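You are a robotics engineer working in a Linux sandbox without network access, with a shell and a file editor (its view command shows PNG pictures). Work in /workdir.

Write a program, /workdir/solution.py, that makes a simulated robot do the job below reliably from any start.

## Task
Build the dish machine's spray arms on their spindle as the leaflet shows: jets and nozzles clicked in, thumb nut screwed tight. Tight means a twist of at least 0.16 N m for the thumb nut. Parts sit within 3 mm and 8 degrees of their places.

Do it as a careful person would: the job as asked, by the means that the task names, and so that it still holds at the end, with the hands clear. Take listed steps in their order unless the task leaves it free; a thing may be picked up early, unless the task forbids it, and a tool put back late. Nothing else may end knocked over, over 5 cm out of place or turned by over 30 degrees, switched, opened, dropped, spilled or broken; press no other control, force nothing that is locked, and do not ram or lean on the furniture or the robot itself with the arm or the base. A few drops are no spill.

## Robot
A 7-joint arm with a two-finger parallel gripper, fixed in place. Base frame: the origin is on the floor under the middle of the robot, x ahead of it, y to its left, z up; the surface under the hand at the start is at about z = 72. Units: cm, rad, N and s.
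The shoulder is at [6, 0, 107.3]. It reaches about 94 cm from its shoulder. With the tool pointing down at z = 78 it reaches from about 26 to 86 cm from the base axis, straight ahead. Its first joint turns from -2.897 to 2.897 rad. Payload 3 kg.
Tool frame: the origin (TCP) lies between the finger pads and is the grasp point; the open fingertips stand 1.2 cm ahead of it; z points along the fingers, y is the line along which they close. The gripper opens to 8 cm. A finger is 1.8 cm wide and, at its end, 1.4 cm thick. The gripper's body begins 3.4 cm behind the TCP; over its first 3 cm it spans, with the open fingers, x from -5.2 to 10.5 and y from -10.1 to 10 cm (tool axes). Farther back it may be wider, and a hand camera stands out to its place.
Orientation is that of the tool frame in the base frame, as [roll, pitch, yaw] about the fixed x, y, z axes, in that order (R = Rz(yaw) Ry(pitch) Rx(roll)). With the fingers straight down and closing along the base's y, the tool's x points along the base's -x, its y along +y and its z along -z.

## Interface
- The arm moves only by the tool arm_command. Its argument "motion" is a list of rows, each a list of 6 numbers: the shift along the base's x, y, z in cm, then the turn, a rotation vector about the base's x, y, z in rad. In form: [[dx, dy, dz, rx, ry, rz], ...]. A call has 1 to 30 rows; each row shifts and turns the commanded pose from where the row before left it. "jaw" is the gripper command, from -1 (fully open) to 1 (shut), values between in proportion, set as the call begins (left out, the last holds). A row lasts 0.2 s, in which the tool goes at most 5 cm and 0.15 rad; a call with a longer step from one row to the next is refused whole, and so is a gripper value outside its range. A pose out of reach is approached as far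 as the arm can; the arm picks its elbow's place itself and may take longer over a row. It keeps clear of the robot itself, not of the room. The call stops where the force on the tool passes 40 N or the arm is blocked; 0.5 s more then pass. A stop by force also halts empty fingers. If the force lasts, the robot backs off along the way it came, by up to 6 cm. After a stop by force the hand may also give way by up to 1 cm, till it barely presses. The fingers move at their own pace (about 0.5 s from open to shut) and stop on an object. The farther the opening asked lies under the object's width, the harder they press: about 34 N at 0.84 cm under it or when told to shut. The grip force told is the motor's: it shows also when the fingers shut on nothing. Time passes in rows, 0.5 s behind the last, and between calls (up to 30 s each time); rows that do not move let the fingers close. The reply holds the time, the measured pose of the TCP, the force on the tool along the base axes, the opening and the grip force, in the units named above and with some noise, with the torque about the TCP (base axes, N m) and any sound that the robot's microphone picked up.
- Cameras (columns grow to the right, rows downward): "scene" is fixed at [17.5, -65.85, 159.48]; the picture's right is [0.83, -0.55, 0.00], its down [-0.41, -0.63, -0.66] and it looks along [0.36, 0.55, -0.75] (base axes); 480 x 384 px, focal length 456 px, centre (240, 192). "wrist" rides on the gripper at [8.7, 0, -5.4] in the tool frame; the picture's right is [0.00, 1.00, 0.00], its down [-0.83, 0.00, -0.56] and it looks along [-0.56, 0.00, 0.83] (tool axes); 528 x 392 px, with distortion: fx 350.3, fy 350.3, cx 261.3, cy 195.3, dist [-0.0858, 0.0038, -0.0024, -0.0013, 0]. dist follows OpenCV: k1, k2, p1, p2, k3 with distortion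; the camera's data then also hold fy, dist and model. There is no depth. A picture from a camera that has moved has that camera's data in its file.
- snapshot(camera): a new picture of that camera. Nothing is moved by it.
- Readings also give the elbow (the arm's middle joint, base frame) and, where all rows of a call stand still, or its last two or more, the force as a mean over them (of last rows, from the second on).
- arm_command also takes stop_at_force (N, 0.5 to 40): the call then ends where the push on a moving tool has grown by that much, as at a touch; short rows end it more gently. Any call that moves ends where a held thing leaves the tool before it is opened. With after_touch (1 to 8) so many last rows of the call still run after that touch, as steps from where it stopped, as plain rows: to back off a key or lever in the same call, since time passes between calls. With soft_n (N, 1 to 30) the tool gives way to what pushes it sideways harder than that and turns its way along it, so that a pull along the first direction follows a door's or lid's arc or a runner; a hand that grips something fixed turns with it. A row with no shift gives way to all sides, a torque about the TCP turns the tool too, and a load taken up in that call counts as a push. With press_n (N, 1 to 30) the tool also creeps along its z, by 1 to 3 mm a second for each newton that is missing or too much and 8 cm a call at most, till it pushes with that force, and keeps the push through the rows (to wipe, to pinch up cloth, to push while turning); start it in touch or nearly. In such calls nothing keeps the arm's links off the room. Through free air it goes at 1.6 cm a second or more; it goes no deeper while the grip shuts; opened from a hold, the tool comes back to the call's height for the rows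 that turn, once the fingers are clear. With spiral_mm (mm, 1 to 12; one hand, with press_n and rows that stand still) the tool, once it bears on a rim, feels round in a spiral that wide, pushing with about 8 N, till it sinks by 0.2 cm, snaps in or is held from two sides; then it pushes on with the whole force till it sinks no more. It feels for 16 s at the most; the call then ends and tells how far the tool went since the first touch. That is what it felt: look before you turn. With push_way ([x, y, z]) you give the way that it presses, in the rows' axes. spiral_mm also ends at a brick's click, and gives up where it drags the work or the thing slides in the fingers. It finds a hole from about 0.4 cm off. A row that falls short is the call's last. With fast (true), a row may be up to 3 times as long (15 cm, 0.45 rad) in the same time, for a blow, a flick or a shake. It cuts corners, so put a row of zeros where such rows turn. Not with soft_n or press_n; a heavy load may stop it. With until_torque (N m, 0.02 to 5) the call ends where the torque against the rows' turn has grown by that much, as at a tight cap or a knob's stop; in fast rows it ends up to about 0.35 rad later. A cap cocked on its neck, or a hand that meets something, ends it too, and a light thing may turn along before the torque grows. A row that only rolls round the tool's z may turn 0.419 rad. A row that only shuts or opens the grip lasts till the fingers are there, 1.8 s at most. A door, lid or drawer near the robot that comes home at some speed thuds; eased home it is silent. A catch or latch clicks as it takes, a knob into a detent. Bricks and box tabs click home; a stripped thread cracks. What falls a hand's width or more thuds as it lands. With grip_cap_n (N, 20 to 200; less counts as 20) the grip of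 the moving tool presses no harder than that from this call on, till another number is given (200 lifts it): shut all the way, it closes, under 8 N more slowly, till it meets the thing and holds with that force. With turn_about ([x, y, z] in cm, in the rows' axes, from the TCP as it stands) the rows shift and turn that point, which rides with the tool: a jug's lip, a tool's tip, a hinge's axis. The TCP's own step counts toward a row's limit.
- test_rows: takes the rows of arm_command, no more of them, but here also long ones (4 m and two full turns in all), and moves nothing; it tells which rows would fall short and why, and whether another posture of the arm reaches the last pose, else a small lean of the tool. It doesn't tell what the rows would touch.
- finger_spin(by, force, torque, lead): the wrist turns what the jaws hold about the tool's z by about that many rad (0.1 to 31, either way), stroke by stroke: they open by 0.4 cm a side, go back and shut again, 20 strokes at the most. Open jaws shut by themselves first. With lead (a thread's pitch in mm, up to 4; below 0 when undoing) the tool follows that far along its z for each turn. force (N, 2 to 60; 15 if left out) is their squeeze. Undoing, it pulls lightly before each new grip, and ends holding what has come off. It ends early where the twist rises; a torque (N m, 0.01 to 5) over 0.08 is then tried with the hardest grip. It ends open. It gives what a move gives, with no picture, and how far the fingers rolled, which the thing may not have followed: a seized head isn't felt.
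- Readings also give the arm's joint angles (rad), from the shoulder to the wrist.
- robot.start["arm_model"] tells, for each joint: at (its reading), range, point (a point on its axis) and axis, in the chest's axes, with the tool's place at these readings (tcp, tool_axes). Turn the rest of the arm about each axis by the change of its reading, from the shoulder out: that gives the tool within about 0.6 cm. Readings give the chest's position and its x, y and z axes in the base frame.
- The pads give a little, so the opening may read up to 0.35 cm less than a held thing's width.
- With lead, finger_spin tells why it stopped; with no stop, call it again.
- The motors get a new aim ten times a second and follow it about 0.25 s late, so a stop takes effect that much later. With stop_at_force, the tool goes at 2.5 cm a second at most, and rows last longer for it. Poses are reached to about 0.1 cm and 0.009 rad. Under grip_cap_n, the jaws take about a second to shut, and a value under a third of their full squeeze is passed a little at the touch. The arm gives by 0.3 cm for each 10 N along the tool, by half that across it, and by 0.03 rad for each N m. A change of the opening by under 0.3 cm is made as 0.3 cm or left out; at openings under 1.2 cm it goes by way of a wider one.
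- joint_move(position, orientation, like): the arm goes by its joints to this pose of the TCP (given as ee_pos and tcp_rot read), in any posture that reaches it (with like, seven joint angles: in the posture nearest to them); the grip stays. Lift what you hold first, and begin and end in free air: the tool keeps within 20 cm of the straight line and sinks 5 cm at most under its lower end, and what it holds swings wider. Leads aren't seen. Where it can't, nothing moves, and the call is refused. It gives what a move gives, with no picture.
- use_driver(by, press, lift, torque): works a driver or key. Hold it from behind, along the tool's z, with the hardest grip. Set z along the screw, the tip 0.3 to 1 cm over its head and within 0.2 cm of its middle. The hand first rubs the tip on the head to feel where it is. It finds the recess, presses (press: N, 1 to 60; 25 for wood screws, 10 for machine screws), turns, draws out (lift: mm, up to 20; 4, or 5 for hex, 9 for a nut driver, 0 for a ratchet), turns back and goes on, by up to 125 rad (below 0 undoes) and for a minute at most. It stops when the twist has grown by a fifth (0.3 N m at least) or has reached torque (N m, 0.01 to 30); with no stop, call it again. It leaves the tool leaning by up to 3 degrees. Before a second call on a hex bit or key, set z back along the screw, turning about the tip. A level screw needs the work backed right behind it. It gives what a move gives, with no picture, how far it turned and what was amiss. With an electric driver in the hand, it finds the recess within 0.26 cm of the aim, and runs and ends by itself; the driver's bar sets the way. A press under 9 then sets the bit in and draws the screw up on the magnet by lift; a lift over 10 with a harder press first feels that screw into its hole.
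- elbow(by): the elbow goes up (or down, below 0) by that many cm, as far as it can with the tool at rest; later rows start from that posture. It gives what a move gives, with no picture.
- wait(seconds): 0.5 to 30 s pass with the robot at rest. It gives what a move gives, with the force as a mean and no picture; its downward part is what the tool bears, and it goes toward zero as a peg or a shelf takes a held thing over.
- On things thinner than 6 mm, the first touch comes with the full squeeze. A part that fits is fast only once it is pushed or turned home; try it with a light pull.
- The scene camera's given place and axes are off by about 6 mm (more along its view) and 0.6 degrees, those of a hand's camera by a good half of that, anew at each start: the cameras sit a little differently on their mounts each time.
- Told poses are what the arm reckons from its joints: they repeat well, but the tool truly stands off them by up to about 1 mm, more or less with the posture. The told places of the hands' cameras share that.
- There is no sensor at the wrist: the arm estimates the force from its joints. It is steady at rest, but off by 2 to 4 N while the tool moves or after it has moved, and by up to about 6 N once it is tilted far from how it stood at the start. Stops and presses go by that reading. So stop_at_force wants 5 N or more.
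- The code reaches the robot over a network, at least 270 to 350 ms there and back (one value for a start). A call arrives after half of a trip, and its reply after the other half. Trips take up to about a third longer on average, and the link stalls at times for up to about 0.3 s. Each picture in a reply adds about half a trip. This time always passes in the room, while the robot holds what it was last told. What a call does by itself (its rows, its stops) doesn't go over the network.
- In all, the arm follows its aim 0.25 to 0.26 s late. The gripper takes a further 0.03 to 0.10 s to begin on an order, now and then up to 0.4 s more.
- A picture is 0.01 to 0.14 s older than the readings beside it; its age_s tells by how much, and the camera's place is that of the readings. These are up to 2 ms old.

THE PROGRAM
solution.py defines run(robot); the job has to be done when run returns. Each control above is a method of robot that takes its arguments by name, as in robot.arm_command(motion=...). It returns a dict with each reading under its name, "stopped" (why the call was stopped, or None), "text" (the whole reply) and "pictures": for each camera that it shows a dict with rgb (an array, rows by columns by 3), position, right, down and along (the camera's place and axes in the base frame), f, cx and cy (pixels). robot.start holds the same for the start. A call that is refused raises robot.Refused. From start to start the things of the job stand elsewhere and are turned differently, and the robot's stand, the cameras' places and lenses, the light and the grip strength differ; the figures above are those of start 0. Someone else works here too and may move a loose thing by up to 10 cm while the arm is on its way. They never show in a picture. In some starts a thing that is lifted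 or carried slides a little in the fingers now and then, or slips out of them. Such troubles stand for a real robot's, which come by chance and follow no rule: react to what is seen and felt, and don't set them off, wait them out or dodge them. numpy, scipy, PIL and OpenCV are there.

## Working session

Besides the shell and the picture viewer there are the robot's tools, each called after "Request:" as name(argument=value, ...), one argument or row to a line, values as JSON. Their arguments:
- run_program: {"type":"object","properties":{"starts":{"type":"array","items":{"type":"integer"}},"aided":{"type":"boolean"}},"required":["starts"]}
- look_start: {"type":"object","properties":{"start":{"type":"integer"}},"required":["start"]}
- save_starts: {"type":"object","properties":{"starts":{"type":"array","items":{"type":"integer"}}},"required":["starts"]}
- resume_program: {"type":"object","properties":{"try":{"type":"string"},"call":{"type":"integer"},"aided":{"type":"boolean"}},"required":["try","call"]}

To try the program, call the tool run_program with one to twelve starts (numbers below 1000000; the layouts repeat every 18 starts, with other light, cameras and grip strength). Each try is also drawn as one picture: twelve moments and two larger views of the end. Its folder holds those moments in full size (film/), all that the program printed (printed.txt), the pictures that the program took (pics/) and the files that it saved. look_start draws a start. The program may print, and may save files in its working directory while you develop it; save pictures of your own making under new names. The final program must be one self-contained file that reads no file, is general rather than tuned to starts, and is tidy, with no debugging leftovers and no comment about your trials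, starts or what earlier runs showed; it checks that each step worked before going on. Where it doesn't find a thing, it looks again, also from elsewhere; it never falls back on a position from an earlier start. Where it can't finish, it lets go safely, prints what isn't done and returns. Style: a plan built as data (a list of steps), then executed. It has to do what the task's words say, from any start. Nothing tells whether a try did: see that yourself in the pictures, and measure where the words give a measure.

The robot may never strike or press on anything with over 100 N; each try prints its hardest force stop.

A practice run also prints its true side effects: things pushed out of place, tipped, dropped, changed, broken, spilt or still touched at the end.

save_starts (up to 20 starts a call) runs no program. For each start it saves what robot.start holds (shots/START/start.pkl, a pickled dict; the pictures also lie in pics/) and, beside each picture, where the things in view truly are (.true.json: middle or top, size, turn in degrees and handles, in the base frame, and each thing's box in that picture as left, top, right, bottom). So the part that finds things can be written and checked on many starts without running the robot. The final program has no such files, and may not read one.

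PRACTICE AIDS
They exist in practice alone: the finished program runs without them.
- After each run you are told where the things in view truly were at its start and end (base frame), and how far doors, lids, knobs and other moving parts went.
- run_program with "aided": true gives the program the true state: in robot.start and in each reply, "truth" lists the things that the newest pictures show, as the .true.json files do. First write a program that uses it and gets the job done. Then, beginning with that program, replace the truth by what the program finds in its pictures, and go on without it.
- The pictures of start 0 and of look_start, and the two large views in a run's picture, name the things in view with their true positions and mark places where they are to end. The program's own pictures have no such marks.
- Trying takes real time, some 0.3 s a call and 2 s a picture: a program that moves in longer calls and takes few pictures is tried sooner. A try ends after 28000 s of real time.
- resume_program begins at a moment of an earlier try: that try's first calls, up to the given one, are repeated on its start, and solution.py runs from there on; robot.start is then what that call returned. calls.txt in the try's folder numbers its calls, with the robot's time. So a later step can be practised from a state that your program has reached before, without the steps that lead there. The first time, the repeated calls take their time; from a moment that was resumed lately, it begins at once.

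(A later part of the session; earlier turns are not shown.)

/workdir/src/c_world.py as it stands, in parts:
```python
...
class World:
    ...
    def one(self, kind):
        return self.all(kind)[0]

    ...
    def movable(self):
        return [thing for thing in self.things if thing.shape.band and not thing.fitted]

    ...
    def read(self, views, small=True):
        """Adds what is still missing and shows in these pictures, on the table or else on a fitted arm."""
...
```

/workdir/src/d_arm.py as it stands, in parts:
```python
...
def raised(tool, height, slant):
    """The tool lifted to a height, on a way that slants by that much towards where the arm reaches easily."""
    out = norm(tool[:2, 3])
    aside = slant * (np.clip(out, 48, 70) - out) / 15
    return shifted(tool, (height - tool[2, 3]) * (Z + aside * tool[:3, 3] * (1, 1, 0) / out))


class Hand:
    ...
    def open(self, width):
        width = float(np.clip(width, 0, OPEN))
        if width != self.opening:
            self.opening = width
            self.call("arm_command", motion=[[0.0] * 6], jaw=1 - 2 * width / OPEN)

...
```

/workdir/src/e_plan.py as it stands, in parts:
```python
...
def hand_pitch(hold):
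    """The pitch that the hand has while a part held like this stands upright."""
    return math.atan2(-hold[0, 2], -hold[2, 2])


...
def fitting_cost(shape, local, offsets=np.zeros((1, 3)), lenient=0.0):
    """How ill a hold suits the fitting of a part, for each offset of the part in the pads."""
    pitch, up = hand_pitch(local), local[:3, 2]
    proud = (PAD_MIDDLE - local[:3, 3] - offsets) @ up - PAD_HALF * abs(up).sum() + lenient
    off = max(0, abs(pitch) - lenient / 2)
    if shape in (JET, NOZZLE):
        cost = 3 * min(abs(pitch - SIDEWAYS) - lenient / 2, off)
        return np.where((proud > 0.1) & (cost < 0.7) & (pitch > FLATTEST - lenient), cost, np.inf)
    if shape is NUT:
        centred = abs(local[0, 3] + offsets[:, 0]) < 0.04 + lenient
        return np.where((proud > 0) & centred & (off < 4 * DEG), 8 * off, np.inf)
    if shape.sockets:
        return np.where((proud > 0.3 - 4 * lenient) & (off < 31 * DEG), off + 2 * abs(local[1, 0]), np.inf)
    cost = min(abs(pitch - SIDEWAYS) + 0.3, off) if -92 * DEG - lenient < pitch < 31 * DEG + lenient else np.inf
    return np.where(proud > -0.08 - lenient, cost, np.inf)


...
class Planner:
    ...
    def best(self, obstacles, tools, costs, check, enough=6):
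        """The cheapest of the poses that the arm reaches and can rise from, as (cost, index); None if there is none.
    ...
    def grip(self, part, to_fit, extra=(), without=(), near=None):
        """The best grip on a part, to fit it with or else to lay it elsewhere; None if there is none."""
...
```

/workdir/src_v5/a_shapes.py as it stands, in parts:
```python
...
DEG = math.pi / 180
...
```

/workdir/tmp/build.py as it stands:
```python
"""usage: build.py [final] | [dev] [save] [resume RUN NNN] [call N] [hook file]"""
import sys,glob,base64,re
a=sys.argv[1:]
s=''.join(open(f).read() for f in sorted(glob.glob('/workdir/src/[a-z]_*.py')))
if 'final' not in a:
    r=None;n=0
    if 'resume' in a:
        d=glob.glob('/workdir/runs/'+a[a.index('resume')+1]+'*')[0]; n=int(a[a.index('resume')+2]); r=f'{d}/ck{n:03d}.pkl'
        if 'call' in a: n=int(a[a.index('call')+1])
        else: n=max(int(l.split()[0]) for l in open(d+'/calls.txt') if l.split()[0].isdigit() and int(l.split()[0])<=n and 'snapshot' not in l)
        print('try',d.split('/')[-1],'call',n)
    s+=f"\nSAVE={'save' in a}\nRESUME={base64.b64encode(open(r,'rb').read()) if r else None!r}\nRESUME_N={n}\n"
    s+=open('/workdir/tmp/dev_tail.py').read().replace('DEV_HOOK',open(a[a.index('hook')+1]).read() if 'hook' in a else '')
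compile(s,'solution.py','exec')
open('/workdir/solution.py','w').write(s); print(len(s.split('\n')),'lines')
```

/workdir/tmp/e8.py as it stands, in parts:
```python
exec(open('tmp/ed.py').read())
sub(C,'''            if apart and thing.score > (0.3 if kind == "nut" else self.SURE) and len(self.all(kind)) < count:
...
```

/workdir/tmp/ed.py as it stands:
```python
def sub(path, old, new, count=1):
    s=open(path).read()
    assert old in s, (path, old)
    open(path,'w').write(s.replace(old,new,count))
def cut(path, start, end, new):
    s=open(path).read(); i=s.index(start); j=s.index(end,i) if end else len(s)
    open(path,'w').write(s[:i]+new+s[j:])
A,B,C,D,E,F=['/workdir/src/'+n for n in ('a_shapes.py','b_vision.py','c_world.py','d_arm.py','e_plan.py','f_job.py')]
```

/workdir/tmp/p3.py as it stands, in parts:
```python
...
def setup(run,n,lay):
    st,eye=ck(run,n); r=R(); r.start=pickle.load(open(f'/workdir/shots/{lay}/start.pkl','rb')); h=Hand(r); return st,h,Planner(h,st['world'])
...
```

```bash
cd /workdir && export OMP_NUM_THREADS=1 OPENBLAS_NUM_THREADS=1 && python - <<'EOF'
exec(open('tmp/ed.py').read())
sub(E,"return np.where(proud > -0.08 - lenient, cost, np.inf)","return np.where(proud > 0.08 - lenient, cost, np.inf)")
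EOF
cat > tmp/q5.py <<'EOF'
exec(open('/workdir/tmp/p3.py').read().split("if __name__")[0])
for s in range(300,309):
    st,h,pl=setup(f'042_start{s}',16,s%18); w=pl.world; out=[]
    for k in ('washer','bearing','spacer'):
        g=pl.grip(w.one(k),True); out.append(g and f'{k} o={g.hold[2,3]:.2f} p={hand_pitch(g.hold)/DEG:.0f} c={g.cost:.1f}')
    print(s,out,'nogrip:',[t.kind for t in w.movable() if pl.grip(t,True) is None and pl.grip(t,False) is None])
EOF
python tmp/q5.py; python tmp/build.py save resume 042_start303 269; python tmp/undef.py | grep -v "unused local"
```

```text
300 ['washer o=1.34 p=0 c=2.1', 'bearing o=1.76 p=-3 c=2.0', 'spacer o=1.82 p=2 c=1.2'] nogrip: []
301 ['washer o=1.34 p=1 c=2.1', 'bearing o=1.40 p=-1 c=1.2', 'spacer o=1.82 p=-1 c=1.2'] nogrip: []
302 ['washer o=1.34 p=-3 c=2.2', 'bearing o=1.40 p=-1 c=1.2', 'spacer o=1.80 p=-12 c=1.5'] nogrip: []
303 ['washer o=1.34 p=1 c=2.1', 'bearing o=0.89 p=-70 c=1.9', 'spacer o=1.81 p=6 c=1.3'] nogrip: []
try 042_start303 call 269
2533 lines
unused globals {'SAVE', 'run', 'RESUME', 'RESUME_N'}
unused methods []
long lines [2390]Traceback (most recent call last):
  File "/workdir/tmp/q5.py", line 5, in <module>
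    g=pl.grip(w.one(k),True); out.append(g and f'{k} o={g.hold[2,3]:.2f} p={hand_pitch(g.hold)/DEG:.0f} c={g.cost:.1f}')
              ~~~~~^^^
  File "/workdir/src/c_world.py", line 128, in one
    return self.all(kind)[0]
           ~~~~~~~~~~~~~~^^^
IndexError: list index out of range
```

Request:
resume_program(
  try="042_start303",
  call=269,
)

```text
start 303: the program ran to its end; ended at 1494 s after 355 calls; force stops 0; side effects: none; picture: runs/043_start303/film.png
truly, at the start (base frame, cm): arm bearing middle [46.3, 8.1, 73.5], turned -125.0 degrees; wash arm middle [70.4, 23.5, 73.2], turned -103.0 degrees; arm spacer middle [80.5, 26.0, 73.1], turned -60.0 degrees; rinse arm middle [78.8, -19.5, 73.0], turned 90.0 degrees; thrust washer middle [66.4, -35.0, 74.8], turned -87.0 degrees; red jet middle [58.2, 33.3, 73.0], turned -153.0 degrees; blue jet middle [78.8, 1.4, 73.0], turned -135.0 degrees; blue jet middle [49.2, -2.7, 73.0], turned -149.0 degrees; red jet middle [61.5, 1.9, 73.0], turned 85.0 degrees; rinse nozzle middle [62.2, -17.7, 72.7], turned -80.0 degrees; rinse nozzle middle [53.7, -28.3, 72.7], turned 93.0 degrees; rinse nozzle middle [67.0, -13.2, 72.7], turned 142.0 degrees; rinse nozzle middle [65.9, -45.3, 72.7], turned -19.0 degrees; thumb nut middle [73.9, -39.3, 72.8], turned -28.0 degrees; jet rack middle [52.9, 11.7, 73.2], turned -88.0 degrees
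truly, at the end (base frame, cm): wash arm middle [66.4, -6.0, 77.7], turned -90.0 degrees; arm spacer middle [66.4, -6.0, 80.0], turned -82.0 degrees; rinse arm middle [66.4, -6.0, 82.1], turned -178.0 degrees; thrust washer middle [66.5, -6.0, 83.3], turned -108.0 degrees; red jet middle [66.4, 6.5, 78.6], turned 31.0 degrees; blue jet middle [66.5, -12.5, 78.6], turned 139.0 degrees; blue jet middle [66.4, 0.5, 78.6], turned 172.0 degrees; red jet middle [66.5, -18.5, 78.6], turned -66.0 degrees; rinse nozzle middle [77.4, -5.6, 83.0], turned -28.0 degrees; rinse nozzle middle [61.0, -6.2, 83.0], turned 76.0 degrees; rinse nozzle middle [71.9, -5.8, 83.0], turned -105.0 degrees; rinse nozzle middle [55.5, -6.4, 82.9], turned -169.0 degrees; thumb nut middle [66.5, -6.0, 84.4], turned 47.0 degrees; jet rack middle [52.9, 11.7, 73.2], turned -88.0 degrees; nozzle rack middle [63.4, -31.1, 73.3], turned -87.0 degrees; spray arm leaflet middle [95.6, -3.7, 85.3], turned -87.0 degrees
Hitch: the arm did not get through: stopped in row 11: the held thing left the tool; the commanded pose is now
Hitch: the nozzle missed its socket
The spray arms are built.
```

```bash
cd /workdir && export OMP_NUM_THREADS=1 OPENBLAS_NUM_THREADS=1 && ls runs/042_start304 | grep ck | head -4 | tr '\n' ' '; sed -i "s/range(300,309)/range(304,309)/; s/,16,s%18)/,int(sorted(glob.glob(rdir(f'042_start{s}')+'\/ck*'))[2][-7:-4]),s%18)/" tmp/q5.py; python tmp/q5.py; python tmp/build.py save
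```

```text
ck000.pkl ck024.pkl ck028.pkl ck182.pkl 304 ['washer o=1.34 p=12 c=2.5', 'bearing o=1.34 p=-0 c=1.0', 'spacer o=1.82 p=-1 c=1.2'] nogrip: []
305 ['washer o=1.34 p=-3 c=2.1', 'bearing o=1.58 p=-2 c=1.6', 'spacer o=1.82 p=-2 c=1.2'] nogrip: []
306 ['washer o=1.34 p=-2 c=2.2', 'bearing o=1.40 p=-4 c=1.2', 'spacer o=0.77 p=-78 c=1.5'] nogrip: []
307 ['washer o=1.34 p=1 c=2.1', 'bearing o=1.58 p=-2 c=1.6', 'spacer o=1.80 p=-11 c=1.4'] nogrip: []
308 ['washer o=1.34 p=2 c=2.1', 'bearing o=1.40 p=0 c=1.2', 'spacer o=1.82 p=-2 c=1.2'] nogrip: []
2533 lines
```

Request:
run_program(
  starts=[309,310,311,312,313,314,315,316,317],
)

```text
start 309: the program ran to its end; ended at 1427 s after 593 calls; force stops 0; side effects: none; picture: runs/044_start309/film.png
truly, at the start (base frame, cm): arm bearing middle [58.3, 24.9, 72.5], turned 139.0 degrees; wash arm middle [72.2, 2.8, 73.2], turned 88.0 degrees; arm spacer middle [57.7, -23.8, 73.1], turned 74.0 degrees; rinse arm middle [65.5, -43.4, 73.0], turned -90.0 degrees; thrust washer middle [51.5, -42.6, 74.8], turned -56.0 degrees; red jet middle [46.2, 8.8, 73.0], turned -165.0 degrees; blue jet middle [42.8, -21.7, 73.0], turned 88.0 degrees; blue jet middle [70.9, -20.8, 73.0], turned 168.0 degrees; red jet middle [47.1, -13.1, 73.0], turned -71.0 degrees; rinse nozzle middle [63.7, -10.6, 72.7], turned 61.0 degrees; rinse nozzle middle [73.2, -50.0, 72.7], turned 151.0 degrees; rinse nozzle middle [52.7, -24.4, 72.7], turned 61.0 degrees; rinse nozzle middle [51.2, -57.6, 72.7], turned 144.0 degrees; thumb nut middle [65.6, -21.9, 72.8], turned -12.0 degrees; jet rack middle [57.5, 10.0, 73.2], turned -90.0 degrees
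truly, at the end (base frame, cm): wash arm middle [61.5, -16.0, 77.7], turned -91.0 degrees; arm spacer middle [61.6, -16.0, 80.0], turned 154.0 degrees; rinse arm middle [61.5, -16.0, 82.1], turned -2.0 degrees; thrust washer middle [61.5, -16.0, 83.3], turned 40.0 degrees; red jet middle [61.6, -3.5, 78.6], turned 164.0 degrees; blue jet middle [61.5, -9.5, 78.6], turned 144.0 degrees; blue jet middle [61.4, -22.5, 78.6], turned 162.0 degrees; red jet middle [61.3, -28.5, 78.6], turned -113.0 degrees; rinse nozzle middle [72.5, -16.3, 82.9], turned -20.0 degrees; rinse nozzle middle [56.0, -15.8, 82.9], turned 92.0 degrees; rinse nozzle middle [66.9, -16.1, 82.9], turned -122.0 degrees; rinse nozzle middle [50.5, -15.7, 82.9], turned 142.0 degrees; thumb nut middle [61.5, -16.0, 84.4], turned -7.0 degrees; jet rack middle [57.5, 10.0, 73.2], turned -90.0 degrees; nozzle rack middle [46.9, -40.8, 73.3], turned -56.0 degrees; spray arm leaflet middle [90.9, -28.7, 85.3], turned -90.0 degrees
The spray arms are built.

start 310: the program ran to its end; ended at 1338 s after 545 calls; force stops 0; side effects: none; picture: runs/044_start310/film.png
truly, at the start (base frame, cm): arm bearing middle [56.8, 21.1, 74.4], turned 101.0 degrees; wash arm middle [68.5, 20.0, 73.2], turned -90.0 degrees; arm spacer middle [51.5, -5.0, 73.1], turned 7.0 degrees; rinse arm middle [69.6, -42.7, 73.0], turned -102.0 degrees; thrust washer middle [60.2, -38.3, 74.8], turned -88.0 degrees; red jet middle [76.0, 14.8, 73.0], turned 166.0 degrees; blue jet middle [42.1, 11.6, 73.0], turned -48.0 degrees; blue jet middle [44.4, 24.8, 73.0], turned -64.0 degrees; red jet middle [77.0, -6.1, 73.0], turned 13.0 degrees; rinse nozzle middle [50.5, 3.1, 72.7], turned 129.0 degrees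; rinse nozzle middle [65.3, -5.7, 73.3], turned 131.0 degrees; rinse nozzle middle [48.6, -41.1, 72.7], turned 179.0 degrees; rinse nozzle middle [50.5, -24.8, 72.7], turned 164.0 degrees; thumb nut middle [52.0, -32.1, 74.7], turned 40.0 degrees; nozzle rack middle [57.3, -34.3, 73.3], turned -88.0 degrees
truly, at the end (base frame, cm): wash arm middle [61.4, -6.0, 77.7], turned -90.0 degrees; arm spacer middle [61.5, -5.9, 80.0], turned 57.0 degrees; rinse arm middle [61.5, -6.0, 82.1], turned 0.0 degrees; thrust washer middle [61.5, -6.0, 83.3], turned 3.0 degrees; red jet middle [61.4, -18.5, 78.6], turned -31.0 degrees; blue jet middle [61.5, 0.5, 78.6], turned -180.0 degrees; blue jet middle [61.4, -12.5, 78.6], turned -8.0 degrees; red jet middle [61.5, 6.5, 78.6], turned -160.0 degrees; rinse nozzle middle [56.0, -5.9, 82.9], turned -74.0 degrees; rinse nozzle middle [66.9, -6.0, 82.9], turned -68.0 degrees; rinse nozzle middle [72.4, -6.0, 82.9], turned -30.0 degrees; rinse nozzle middle [50.5, -5.9, 82.9], turned -158.0 degrees; thumb nut middle [61.5, -6.0, 84.4], turned 87.0 degrees; jet rack middle [58.5, 18.1, 73.2], turned -90.0 degrees; nozzle rack middle [57.3, -34.3, 73.3], turned -88.0 degrees; spray arm leaflet middle [91.8, -4.7, 85.3], turned -91.0 degrees
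The spray arms are built.

start 311: the program ran to its end; ended at 1360 s after 569 calls; force stops 0; side effects: none; picture: runs/044_start311/film.png
truly, at the start (base frame, cm): arm bearing middle [50.4, -0.5, 72.5], turned -12.0 degrees; wash arm middle [77.2, 9.6, 73.2], turned 81.0 degrees; arm spacer middle [51.0, 5.0, 73.1], turned 178.0 degrees; rinse arm middle [72.0, -43.1, 73.0], turned -93.0 degrees; thrust washer middle [64.2, -48.6, 74.8], turned -94.0 degrees; red jet middle [45.6, 20.0, 73.0], turned -139.0 degrees; blue jet middle [71.6, -8.4, 73.3], turned 141.0 degrees; blue jet middle [76.8, -19.9, 73.0], turned -133.0 degrees; red jet middle [56.9, 25.9, 73.0], turned -21.0 degrees; rinse nozzle middle [77.2, -27.0, 72.7], turned 19.0 degrees; rinse nozzle middle [52.5, -33.1, 72.7], turned 134.0 degrees; rinse nozzle middle [78.3, -47.2, 72.7], turned -179.0 degrees; rinse nozzle middle [69.7, -24.2, 72.7], turned -157.0 degrees; thumb nut middle [65.5, -35.0, 74.7], turned 33.0 degrees
truly, at the end (base frame, cm): wash arm middle [66.6, -16.0, 77.7], turned 89.0 degrees; arm spacer middle [66.5, -16.0, 80.0], turned -149.0 degrees; rinse arm middle [66.5, -16.0, 82.1], turned -2.0 degrees; thrust washer middle [66.5, -16.0, 83.3], turned 0.0 degrees; red jet middle [66.8, -3.5, 78.6], turned 170.0 degrees; blue jet middle [66.4, -22.5, 78.6], turned -28.0 degrees; blue jet middle [66.7, -9.5, 78.6], turned -167.0 degrees; red jet middle [66.3, -28.5, 78.6], turned -91.0 degrees; rinse nozzle middle [72.0, -16.1, 82.9], turned -68.0 degrees; rinse nozzle middle [61.0, -15.8, 82.9], turned -91.0 degrees; rinse nozzle middle [55.5, -15.7, 82.9], turned -179.0 degrees; rinse nozzle middle [77.5, -16.3, 82.9], turned -48.0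 degrees; thumb nut middle [66.5, -16.0, 84.4], turned 56.0 degrees; jet rack middle [62.1, 6.7, 73.2], turned -77.0 degrees; spray arm leaflet middle [94.0, -18.6, 85.3], turned -88.0 degrees; nozzle rack middle [61.7, -44.5, 73.3], turned -94.0 degrees
The spray arms are built.

start 312: the program ran to its end; ended at 1492 s after 613 calls; force stops 0; side effects: none; picture: runs/044_start312/film.png
truly, at the start (base frame, cm): arm bearing middle [38.1, 48.4, 72.5], turned 70.0 degrees; wash arm middle [43.6, 69.4, 73.2], turned 135.0 degrees; arm spacer middle [42.0, 53.6, 73.4], turned 44.0 degrees; rinse arm middle [82.3, 39.5, 73.0], turned -44.0 degrees; thrust washer middle [77.3, 27.4, 74.8], turned -58.0 degrees; red jet middle [58.1, 63.4, 73.0], turned 80.0 degrees; blue jet middle [28.1, 49.9, 73.0], turned -51.0 degrees; blue jet middle [65.9, 45.8, 73.0], turned 119.0 degrees; red jet middle [53.9, 56.1, 73.0], turned -73.0 degrees; rinse nozzle middle [61.4, 19.2, 72.7], turned 25.0 degrees; rinse nozzle middle [57.6, 23.2, 72.7], turned 41.0 degrees; rinse nozzle middle [54.6, 26.4, 72.7], turned -159.0 degrees; rinse nozzle middle [71.2, 10.6, 72.7], turned 57.0 degrees; thumb nut middle [63.2, 40.9, 72.8], turned -89.0 degrees; jet rack middle [33.6, 61.9, 73.2], turned -45.0 degrees
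truly, at the end (base frame, cm): wash arm middle [54.8, 46.4, 77.7], turned 136.0 degrees; arm spacer middle [54.8, 46.3, 80.0], turned -29.0 degrees; rinse arm middle [54.8, 46.4, 82.1], turned -133.0 degrees; thrust washer middle [54.8, 46.3, 83.3], turned -98.0 degrees; red jet middle [45.8, 55.0, 78.6], turned 165.0 degrees; blue jet middle [50.1, 50.9, 78.6], turned -143.0 degrees; blue jet middle [59.5, 41.9, 78.6], turned -155.0 degrees; red jet middle [63.8, 37.7, 78.6], turned -80.0 degrees; rinse nozzle middle [62.3, 54.4, 82.9], turned 98.0 degrees; rinse nozzle middle [58.6, 50.4, 82.9], turned 135.0 degrees; rinse nozzle middle [47.3, 38.4, 82.9], turned -121.0 degrees; rinse nozzle middle [51.1, 42.4, 82.9], turned 130.0 degrees; thumb nut middle [54.8, 46.3, 84.4], turned -82.0 degrees; jet rack middle [33.6, 61.9, 73.2], turned -45.0 degrees; spray arm leaflet middle [76.1, 66.0, 85.3], turned -44.0 degrees; nozzle rack middle [72.8, 29.3, 73.3], turned -58.0 degrees
The spray arms are built.

start 313: the program ran to its end; ended at 1385 s after 566 calls; force stops 0; side effects: none; picture: runs/044_start313/film.png
truly, at the start (base frame, cm): arm bearing middle [73.6, -39.5, 72.5], turned -56.0 degrees; wash arm middle [65.3, -36.8, 73.2], turned -135.0 degrees; arm spacer middle [39.9, -44.4, 73.1], turned -114.0 degrees; rinse arm middle [29.5, -74.6, 73.0], turned -137.0 degrees; thrust washer middle [20.6, -72.0, 74.8], turned -137.0 degrees; red jet middle [50.2, -53.7, 73.0], turned 90.0 degrees; blue jet middle [37.6, -36.3, 73.0], turned 66.0 degrees; blue jet middle [32.7, -38.7, 73.0], turned -130.0 degrees; red jet middle [56.6, -18.1, 73.0], turned -69.0 degrees; rinse nozzle middle [21.7, -48.9, 72.7], turned 32.0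 degrees; rinse nozzle middle [32.3, -51.7, 72.7], turned 39.0 degrees; rinse nozzle middle [15.7, -54.7, 72.7], turned 142.0 degrees; rinse nozzle middle [8.4, -62.3, 72.7], turned 47.0 degrees; thumb nut middle [35.1, -59.6, 72.8], turned -121.0 degrees
truly, at the end (base frame, cm): wash arm middle [42.8, -51.3, 77.7], turned 46.0 degrees; arm spacer middle [42.8, -51.3, 80.0], turned -58.0 degrees; rinse arm middle [42.8, -51.3, 82.1], turned -45.0 degrees; thrust washer middle [42.8, -51.3, 83.3], turned -41.0 degrees; red jet middle [34.1, -60.3, 78.6], turned -123.0 degrees; blue jet middle [38.3, -56.0, 78.6], turned 136.0 degrees; blue jet middle [47.4, -46.7, 78.6], turned 141.0 degrees; red jet middle [51.5, -42.4, 78.6], turned 128.0 degrees; rinse nozzle middle [38.9, -47.3, 82.9], turned -136.0 degrees; rinse nozzle middle [46.6, -55.1, 82.9], turned -131.0 degrees; rinse nozzle middle [50.5, -59.1, 82.9], turned -88.0 degrees; rinse nozzle middle [35.1, -43.4, 82.9], turned 120.0 degrees; thumb nut middle [42.8, -51.3, 84.4], turned -76.0 degrees; jet rack middle [58.3, -30.1, 73.2], turned -135.0 degrees; spray arm leaflet middle [65.5, -67.2, 85.3], turned -136.0 degrees; nozzle rack middle [21.6, -67.2, 73.3], turned -137.0 degrees
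Hitch: the red jet is not where it was
The spray arms are built.

start 314: the program ran to its end; ended at 1259 s after 532 calls; force stops 0; side effects: none; picture: runs/044_start314/film.png
truly, at the start (base frame, cm): arm bearing middle [49.8, 19.1, 72.5], turned 116.0 degrees; wash arm middle [62.7, 5.8, 73.2], turned -170.0 degrees; arm spacer middle [71.7, 15.9, 73.1], turned -65.0 degrees; rinse arm middle [44.5, -27.8, 73.0], turned 64.0 degrees; thrust washer middle [65.3, -31.0, 74.8], turned -90.0 degrees; red jet middle [51.4, 36.7, 73.0], turned 42.0 degrees; blue jet middle [64.4, 38.8, 73.0], turned 125.0 degrees; blue jet middle [76.4, 20.6, 73.0], turned 175.0 degrees; red jet middle [54.1, -2.5, 73.0], turned 149.0 degrees; rinse nozzle middle [54.8, -7.7, 72.7], turned -125.0 degrees; rinse nozzle middle [70.7, -14.3, 72.7], turned 0.0 degrees; rinse nozzle middle [78.0, -21.4, 72.7], turned -86.0 degrees; rinse nozzle middle [72.7, -33.6, 72.7], turned 71.0 degrees; thumb nut middle [68.4, -39.9, 72.8], turned -30.0 degrees; jet rack middle [62.5, 25.0, 73.2], turned -90.0 degrees
truly, at the end (base frame, cm): wash arm middle [66.4, -1.0, 77.7], turned 91.0 degrees; arm spacer middle [66.5, -1.0, 80.0], turned -107.0 degrees; rinse arm middle [66.5, -1.0, 82.1], turned -178.0 degrees; thrust washer middle [66.5, -1.0, 83.3], turned -101.0 degrees; red jet middle [66.6, -13.5, 78.6], turned -148.0 degrees; blue jet middle [66.4, 5.5, 78.6], turned 173.0 degrees; blue jet middle [66.5, -7.5, 78.6], turned -178.0 degrees; red jet middle [66.3, 11.5, 78.6], turned 118.0 degrees; rinse nozzle middle [55.4, -1.4, 82.9], turned -173.0 degrees; rinse nozzle middle [71.9, -0.9, 82.9], turned 107.0 degrees; rinse nozzle middle [61.0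, -1.2, 82.9], turned 115.0 degrees; rinse nozzle middle [77.4, -0.7, 82.9], turned 52.0 degrees; thumb nut middle [66.5, -1.0, 84.4], turned 7.0 degrees; spray arm leaflet middle [91.4, -9.9, 85.3], turned -87.0 degrees; jet rack middle [62.5, 25.0, 73.2], turned -90.0 degrees; nozzle rack middle [62.5, -27.0, 73.3], turned -90.0 degrees
Hitch: the arm did not get through: stopped in row 5: the held thing left the tool; the commanded pose is now 
The spray arms are built.

start 315: the program ran to its end; ended at 1370 s after 570 calls; force stops 0; side effects: none; picture: runs/044_start315/film.png
truly, at the start (base frame, cm): arm bearing middle [44.3, 64.9, 72.5], turned -53.0 degrees; wash arm middle [44.7, 75.9, 73.2], turned 135.0 degrees; arm spacer middle [36.3, 58.9, 75.0], turned -33.0 degrees; rinse arm middle [75.3, 42.8, 73.0], turned 150.0 degrees; thrust washer middle [71.6, 27.8, 74.8], turned -45.0 degrees; red jet middle [14.0, 67.4, 73.0], turned 145.0 degrees; blue jet middle [46.7, 57.2, 73.0], turned 118.0 degrees; blue jet middle [41.9, 54.2, 73.0], turned -8.0 degrees; red jet middle [23.2, 55.3, 73.0], turned -92.0 degrees; rinse nozzle middle [74.9, 31.6, 72.7], turned -170.0 degrees; rinse nozzle middle [59.8, 21.8, 72.7], turned -156.0 degrees; rinse nozzle middle [81.2, 25.2, 72.7], turned 10.0 degrees; rinse nozzle middle [60.0, 39.6, 72.7], turned 32.0 degrees; thumb nut middle [68.4, 17.7, 73.4], turned -8.0 degrees
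truly, at the end (base frame, cm): wash arm middle [51.3, 49.9, 77.7], turned -44.0 degrees; arm spacer middle [51.3, 49.9, 80.0], turned -118.0 degrees; rinse arm middle [51.2, 49.9, 82.1], turned -132.0 degrees; thrust washer middle [51.3, 49.9, 83.3], turned -79.0 degrees; red jet middle [60.3, 41.2, 78.6], turned -134.0 degrees; blue jet middle [56.0, 45.4, 78.6], turned -134.0 degrees; blue jet middle [46.6, 54.4, 78.6], turned -118.0 degrees; red jet middle [42.3, 58.6, 78.6], turned -135.0 degrees; rinse nozzle middle [54.9, 54.0, 82.9], turned 140.0 degrees; rinse nozzle middle [47.5, 45.8, 82.9], turned 140.0 degrees; rinse nozzle middle [43.8, 41.8, 82.9], turned -117.0 degrees; rinse nozzle middle [58.6, 58.1, 82.9], turned 139.0 degrees; thumb nut middle [51.3, 49.9, 84.4], turned 150.0 degrees; nozzle rack middle [66.8, 28.6, 73.3], turned -45.0 degrees; spray arm leaflet middle [70.4, 71.6, 85.3], turned -47.0 degrees; jet rack middle [31.7, 66.9, 73.2], turned -27.0 degrees
Hitch: the red jet missed its socket
Hitch: the spacer is not where it was
The spray arms are built.

start 316: the program ran to its end; ended at 1526 s after 664 calls; force stops 0; side effects: none; picture: runs/044_start316/film.png
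truly, at the start (base frame, cm): arm bearing middle [47.5, 74.9, 72.5], turned -6.0 degrees; wash arm middle [19.1, 62.9, 73.2], turned 45.0 degrees; arm spacer middle [23.1, 56.3, 73.1], turned 13.0 degrees; rinse arm middle [56.0, 35.7, 73.0], turned -179.0 degrees; thrust washer middle [78.7, 20.7, 74.8], turned -45.0 degrees; red jet middle [40.5, 40.1, 73.0], turned -55.0 degrees; blue jet middle [43.9, 65.3, 73.0], turned 14.0 degrees; blue jet middle [51.4, 62.6, 73.0], turned -40.0 degrees; red jet middle [55.9, 55.6, 73.0], turned -113.0 degrees; rinse nozzle middle [79.8, 31.5, 72.7], turned -38.0 degrees; rinse nozzle middle [84.8, 32.3, 72.7], turned 14.0 degrees; rinse nozzle middle [67.5, 43.5, 72.7], turned -103.0 degrees; rinse nozzle middle [76.0, 7.7, 72.7], turned -133.0 degrees; thumb nut middle [73.7, 31.2, 73.4], turned -117.0 degrees; jet rack middle [37.1, 58.3, 73.2], turned -45.0 degrees
truly, at the end (base frame, cm): wash arm middle [58.4, 42.8, 77.7], turned -44.0 degrees; arm spacer middle [58.3, 42.8, 80.0], turned -77.0 degrees; rinse arm middle [58.3, 42.8, 82.1], turned 46.0 degrees; thrust washer middle [58.4, 42.8, 83.3], turned -63.0 degrees; red jet middle [67.4, 34.1, 78.6], turned -122.0 degrees; blue jet middle [63.1, 38.3, 78.6], turned -133.0 degrees; blue jet middle [53.7, 47.3, 78.6], turned -152.0 degrees; red jet middle [49.4, 51.5, 78.6], turned 147.0 degrees; rinse nozzle middle [54.5, 38.9, 82.9], turned 149.0 degrees; rinse nozzle middle [62.1, 46.7, 82.9], turned 89.0 degrees; rinse nozzle middle [50.6, 34.9, 82.9], turned -107.0 degrees; rinse nozzle middle [66.0, 50.7, 82.9], turned 104.0 degrees; thumb nut middle [58.3, 42.8, 84.4], turned 8.0 degrees; nozzle rack middle [73.9, 21.5, 73.3], turned -45.0 degrees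; spray arm leaflet middle [77.2, 58.5, 85.3], turned -46.0 degrees
Hitch: the arm did not get through: stopped in row 21: the held thing left the tool; the commanded pose is now
The spray arms are built.

start 317: the program ran to its end; ended at 1412 s after 583 calls; force stops 0; side effects: none; picture: runs/044_start317/film.png
truly, at the start (base frame, cm): arm bearing middle [85.6, -2.3, 72.5], turned 83.0 degrees; wash arm middle [82.9, 28.6, 73.2], turned -110.0 degrees; arm spacer middle [67.7, 8.8, 75.0], turned -5.0 degrees; rinse arm middle [84.6, -28.6, 73.0], turned -67.0 degrees; thrust washer middle [67.0, -33.9, 74.8], turned -101.0 degrees; red jet middle [90.4, 1.0, 73.0], turned 86.0 degrees; blue jet middle [61.4, 35.4, 73.0], turned 43.0 degrees; blue jet middle [71.9, 32.0, 73.0], turned -27.0 degrees; red jet middle [59.3, 3.5, 73.0], turned -142.0 degrees; rinse nozzle middle [73.5, 4.6, 72.7], turned 148.0 degrees; rinse nozzle middle [69.6, -12.7, 72.7], turned 104.0 degrees; rinse nozzle middle [61.7, -8.7, 72.7], turned -26.0 degrees; rinse nozzle middle [69.7, -38.8, 72.7], turned 86.0 degrees; thumb nut middle [80.9, -25.4, 73.2], turned 6.0 degrees; nozzle rack middle [65.0, -29.5, 73.3], turned -101.0 degrees
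truly, at the end (base frame, cm): wash arm middle [76.6, -6.0, 77.7], turned -89.0 degrees; arm spacer middle [76.5, -6.0, 80.0], turned -60.0 degrees; rinse arm middle [76.6, -6.0, 82.1], turned -180.0 degrees; thrust washer middle [76.5, -6.0, 83.3], turned -118.0 degrees; red jet middle [76.4, 6.5, 78.6], turned 136.0 degrees; blue jet middle [76.6, -12.5, 78.6], turned -179.0 degrees; blue jet middle [76.5, 0.5, 78.6], turned -179.0 degrees; red jet middle [76.7, -18.5, 78.6], turned -179.0 degrees; rinse nozzle middle [65.6, -6.0, 82.9], turned -165.0 degrees; rinse nozzle middle [71.1, -6.0, 82.9], turned 89.0 degrees; rinse nozzle middle [82.0, -6.0, 82.9], turned 90.0 degrees; rinse nozzle middle [87.5, -6.0, 82.9], turned 70.0 degrees; thumb nut middle [76.5, -6.0, 84.4], turned 61.0 degrees; jet rack middle [64.3, 17.3, 73.2], turned -88.0 degrees; nozzle rack middle [65.0, -29.5, 73.3], turned -101.0 degrees; spray arm leaflet middle [105.4, 1.9, 85.3], turned -94.0 degrees
The spray arms are built.
```

```bash
cd /workdir && export OMP_NUM_THREADS=1 OPENBLAS_NUM_THREADS=1 && python tmp/dg.py 044 2>&1 | cut -c1-220 | head -120; grep -h "leant\|hardest" runs/044*/log.txt | cut -c1-200
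```

```text
044_start309  b! r! r! b! n! n! n! n! nnN | lays 7 turns 1 | 
044_start310  b! r! r! b! n! n! n! n! nnN | lays 4 turns 1 | 
044_start311  b! r! r! b! n! n! n! n! nnN | lays 5 turns 2 | 
044_start312  b! r! r! b! n! n! nP! n! nnN | lays 6 turns 2 | 
044_start313  b! r! r! b! n! n! n! n! nnN | lays 4 turns 2 | 
044_start314  b! r! r! b! n! n! n! n! nnN | lays 4 turns 1 | #77 stopped in row 5: the held thing left the tool; the commanded pose is 
044_start315  b! r r! r! b! n! n! n! n! nnN | lays 3 turns 1 | 
044_start316  bP! r! r! b! n! n! n! n n! nnN | lays 8 turns 1 | #561 heard: thud; #561 stopped in row 21: the held thing left the tool; the commanded pose is
044_start317  b! r! r! b! n! n! n! n! nnN | lays 5 turns 1 | 
```

```bash
cd /workdir; wc -l src/*; cat tmp/build.py
```

```text
   265 src/a_shapes.py
   341 src/b_vision.py
   343 src/c_world.py
   348 src/d_arm.py
   382 src/e_plan.py
   708 src/f_job.py
  2387 total
"""usage: build.py [final] | [dev] [save] [resume RUN NNN] [call N] [hook file]"""
import sys,glob,base64,re
a=sys.argv[1:]
s=''.join(open(f).read() for f in sorted(glob.glob('/workdir/src/[a-z]_*.py')))
if 'final' not in a:
    r=None;n=0
    if 'resume' in a:
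        d=glob.glob('/workdir/runs/'+a[a.index('resume')+1]+'*')[0]; n=int(a[a.index('resume')+2]); r=f'{d}/ck{n:03d}.pkl'
        if 'call' in a: n=int(a[a.index('call')+1])
        else: n=max(int(l.split()[0]) for l in open(d+'/calls.txt') if l.split()[0].isdigit() and int(l.split()[0])<=n and 'snapshot' not in l)
        print('try',d.split('/')[-1],'call',n)
    s+=f"\nSAVE={'save' in a}\nRESUME={base64.b64encode(open(r,'rb').read()) if r else None!r}\nRESUME_N={n}\n"
    s+=open('/workdir/tmp/dev_tail.py').read().replace('DEV_HOOK',open(a[a.index('hook')+1]).read() if 'hook' in a else '')
compile(s,'solution.py','exec')
open('/workdir/solution.py','w').write(s); print(len(s.split('\n')),'lines')
```

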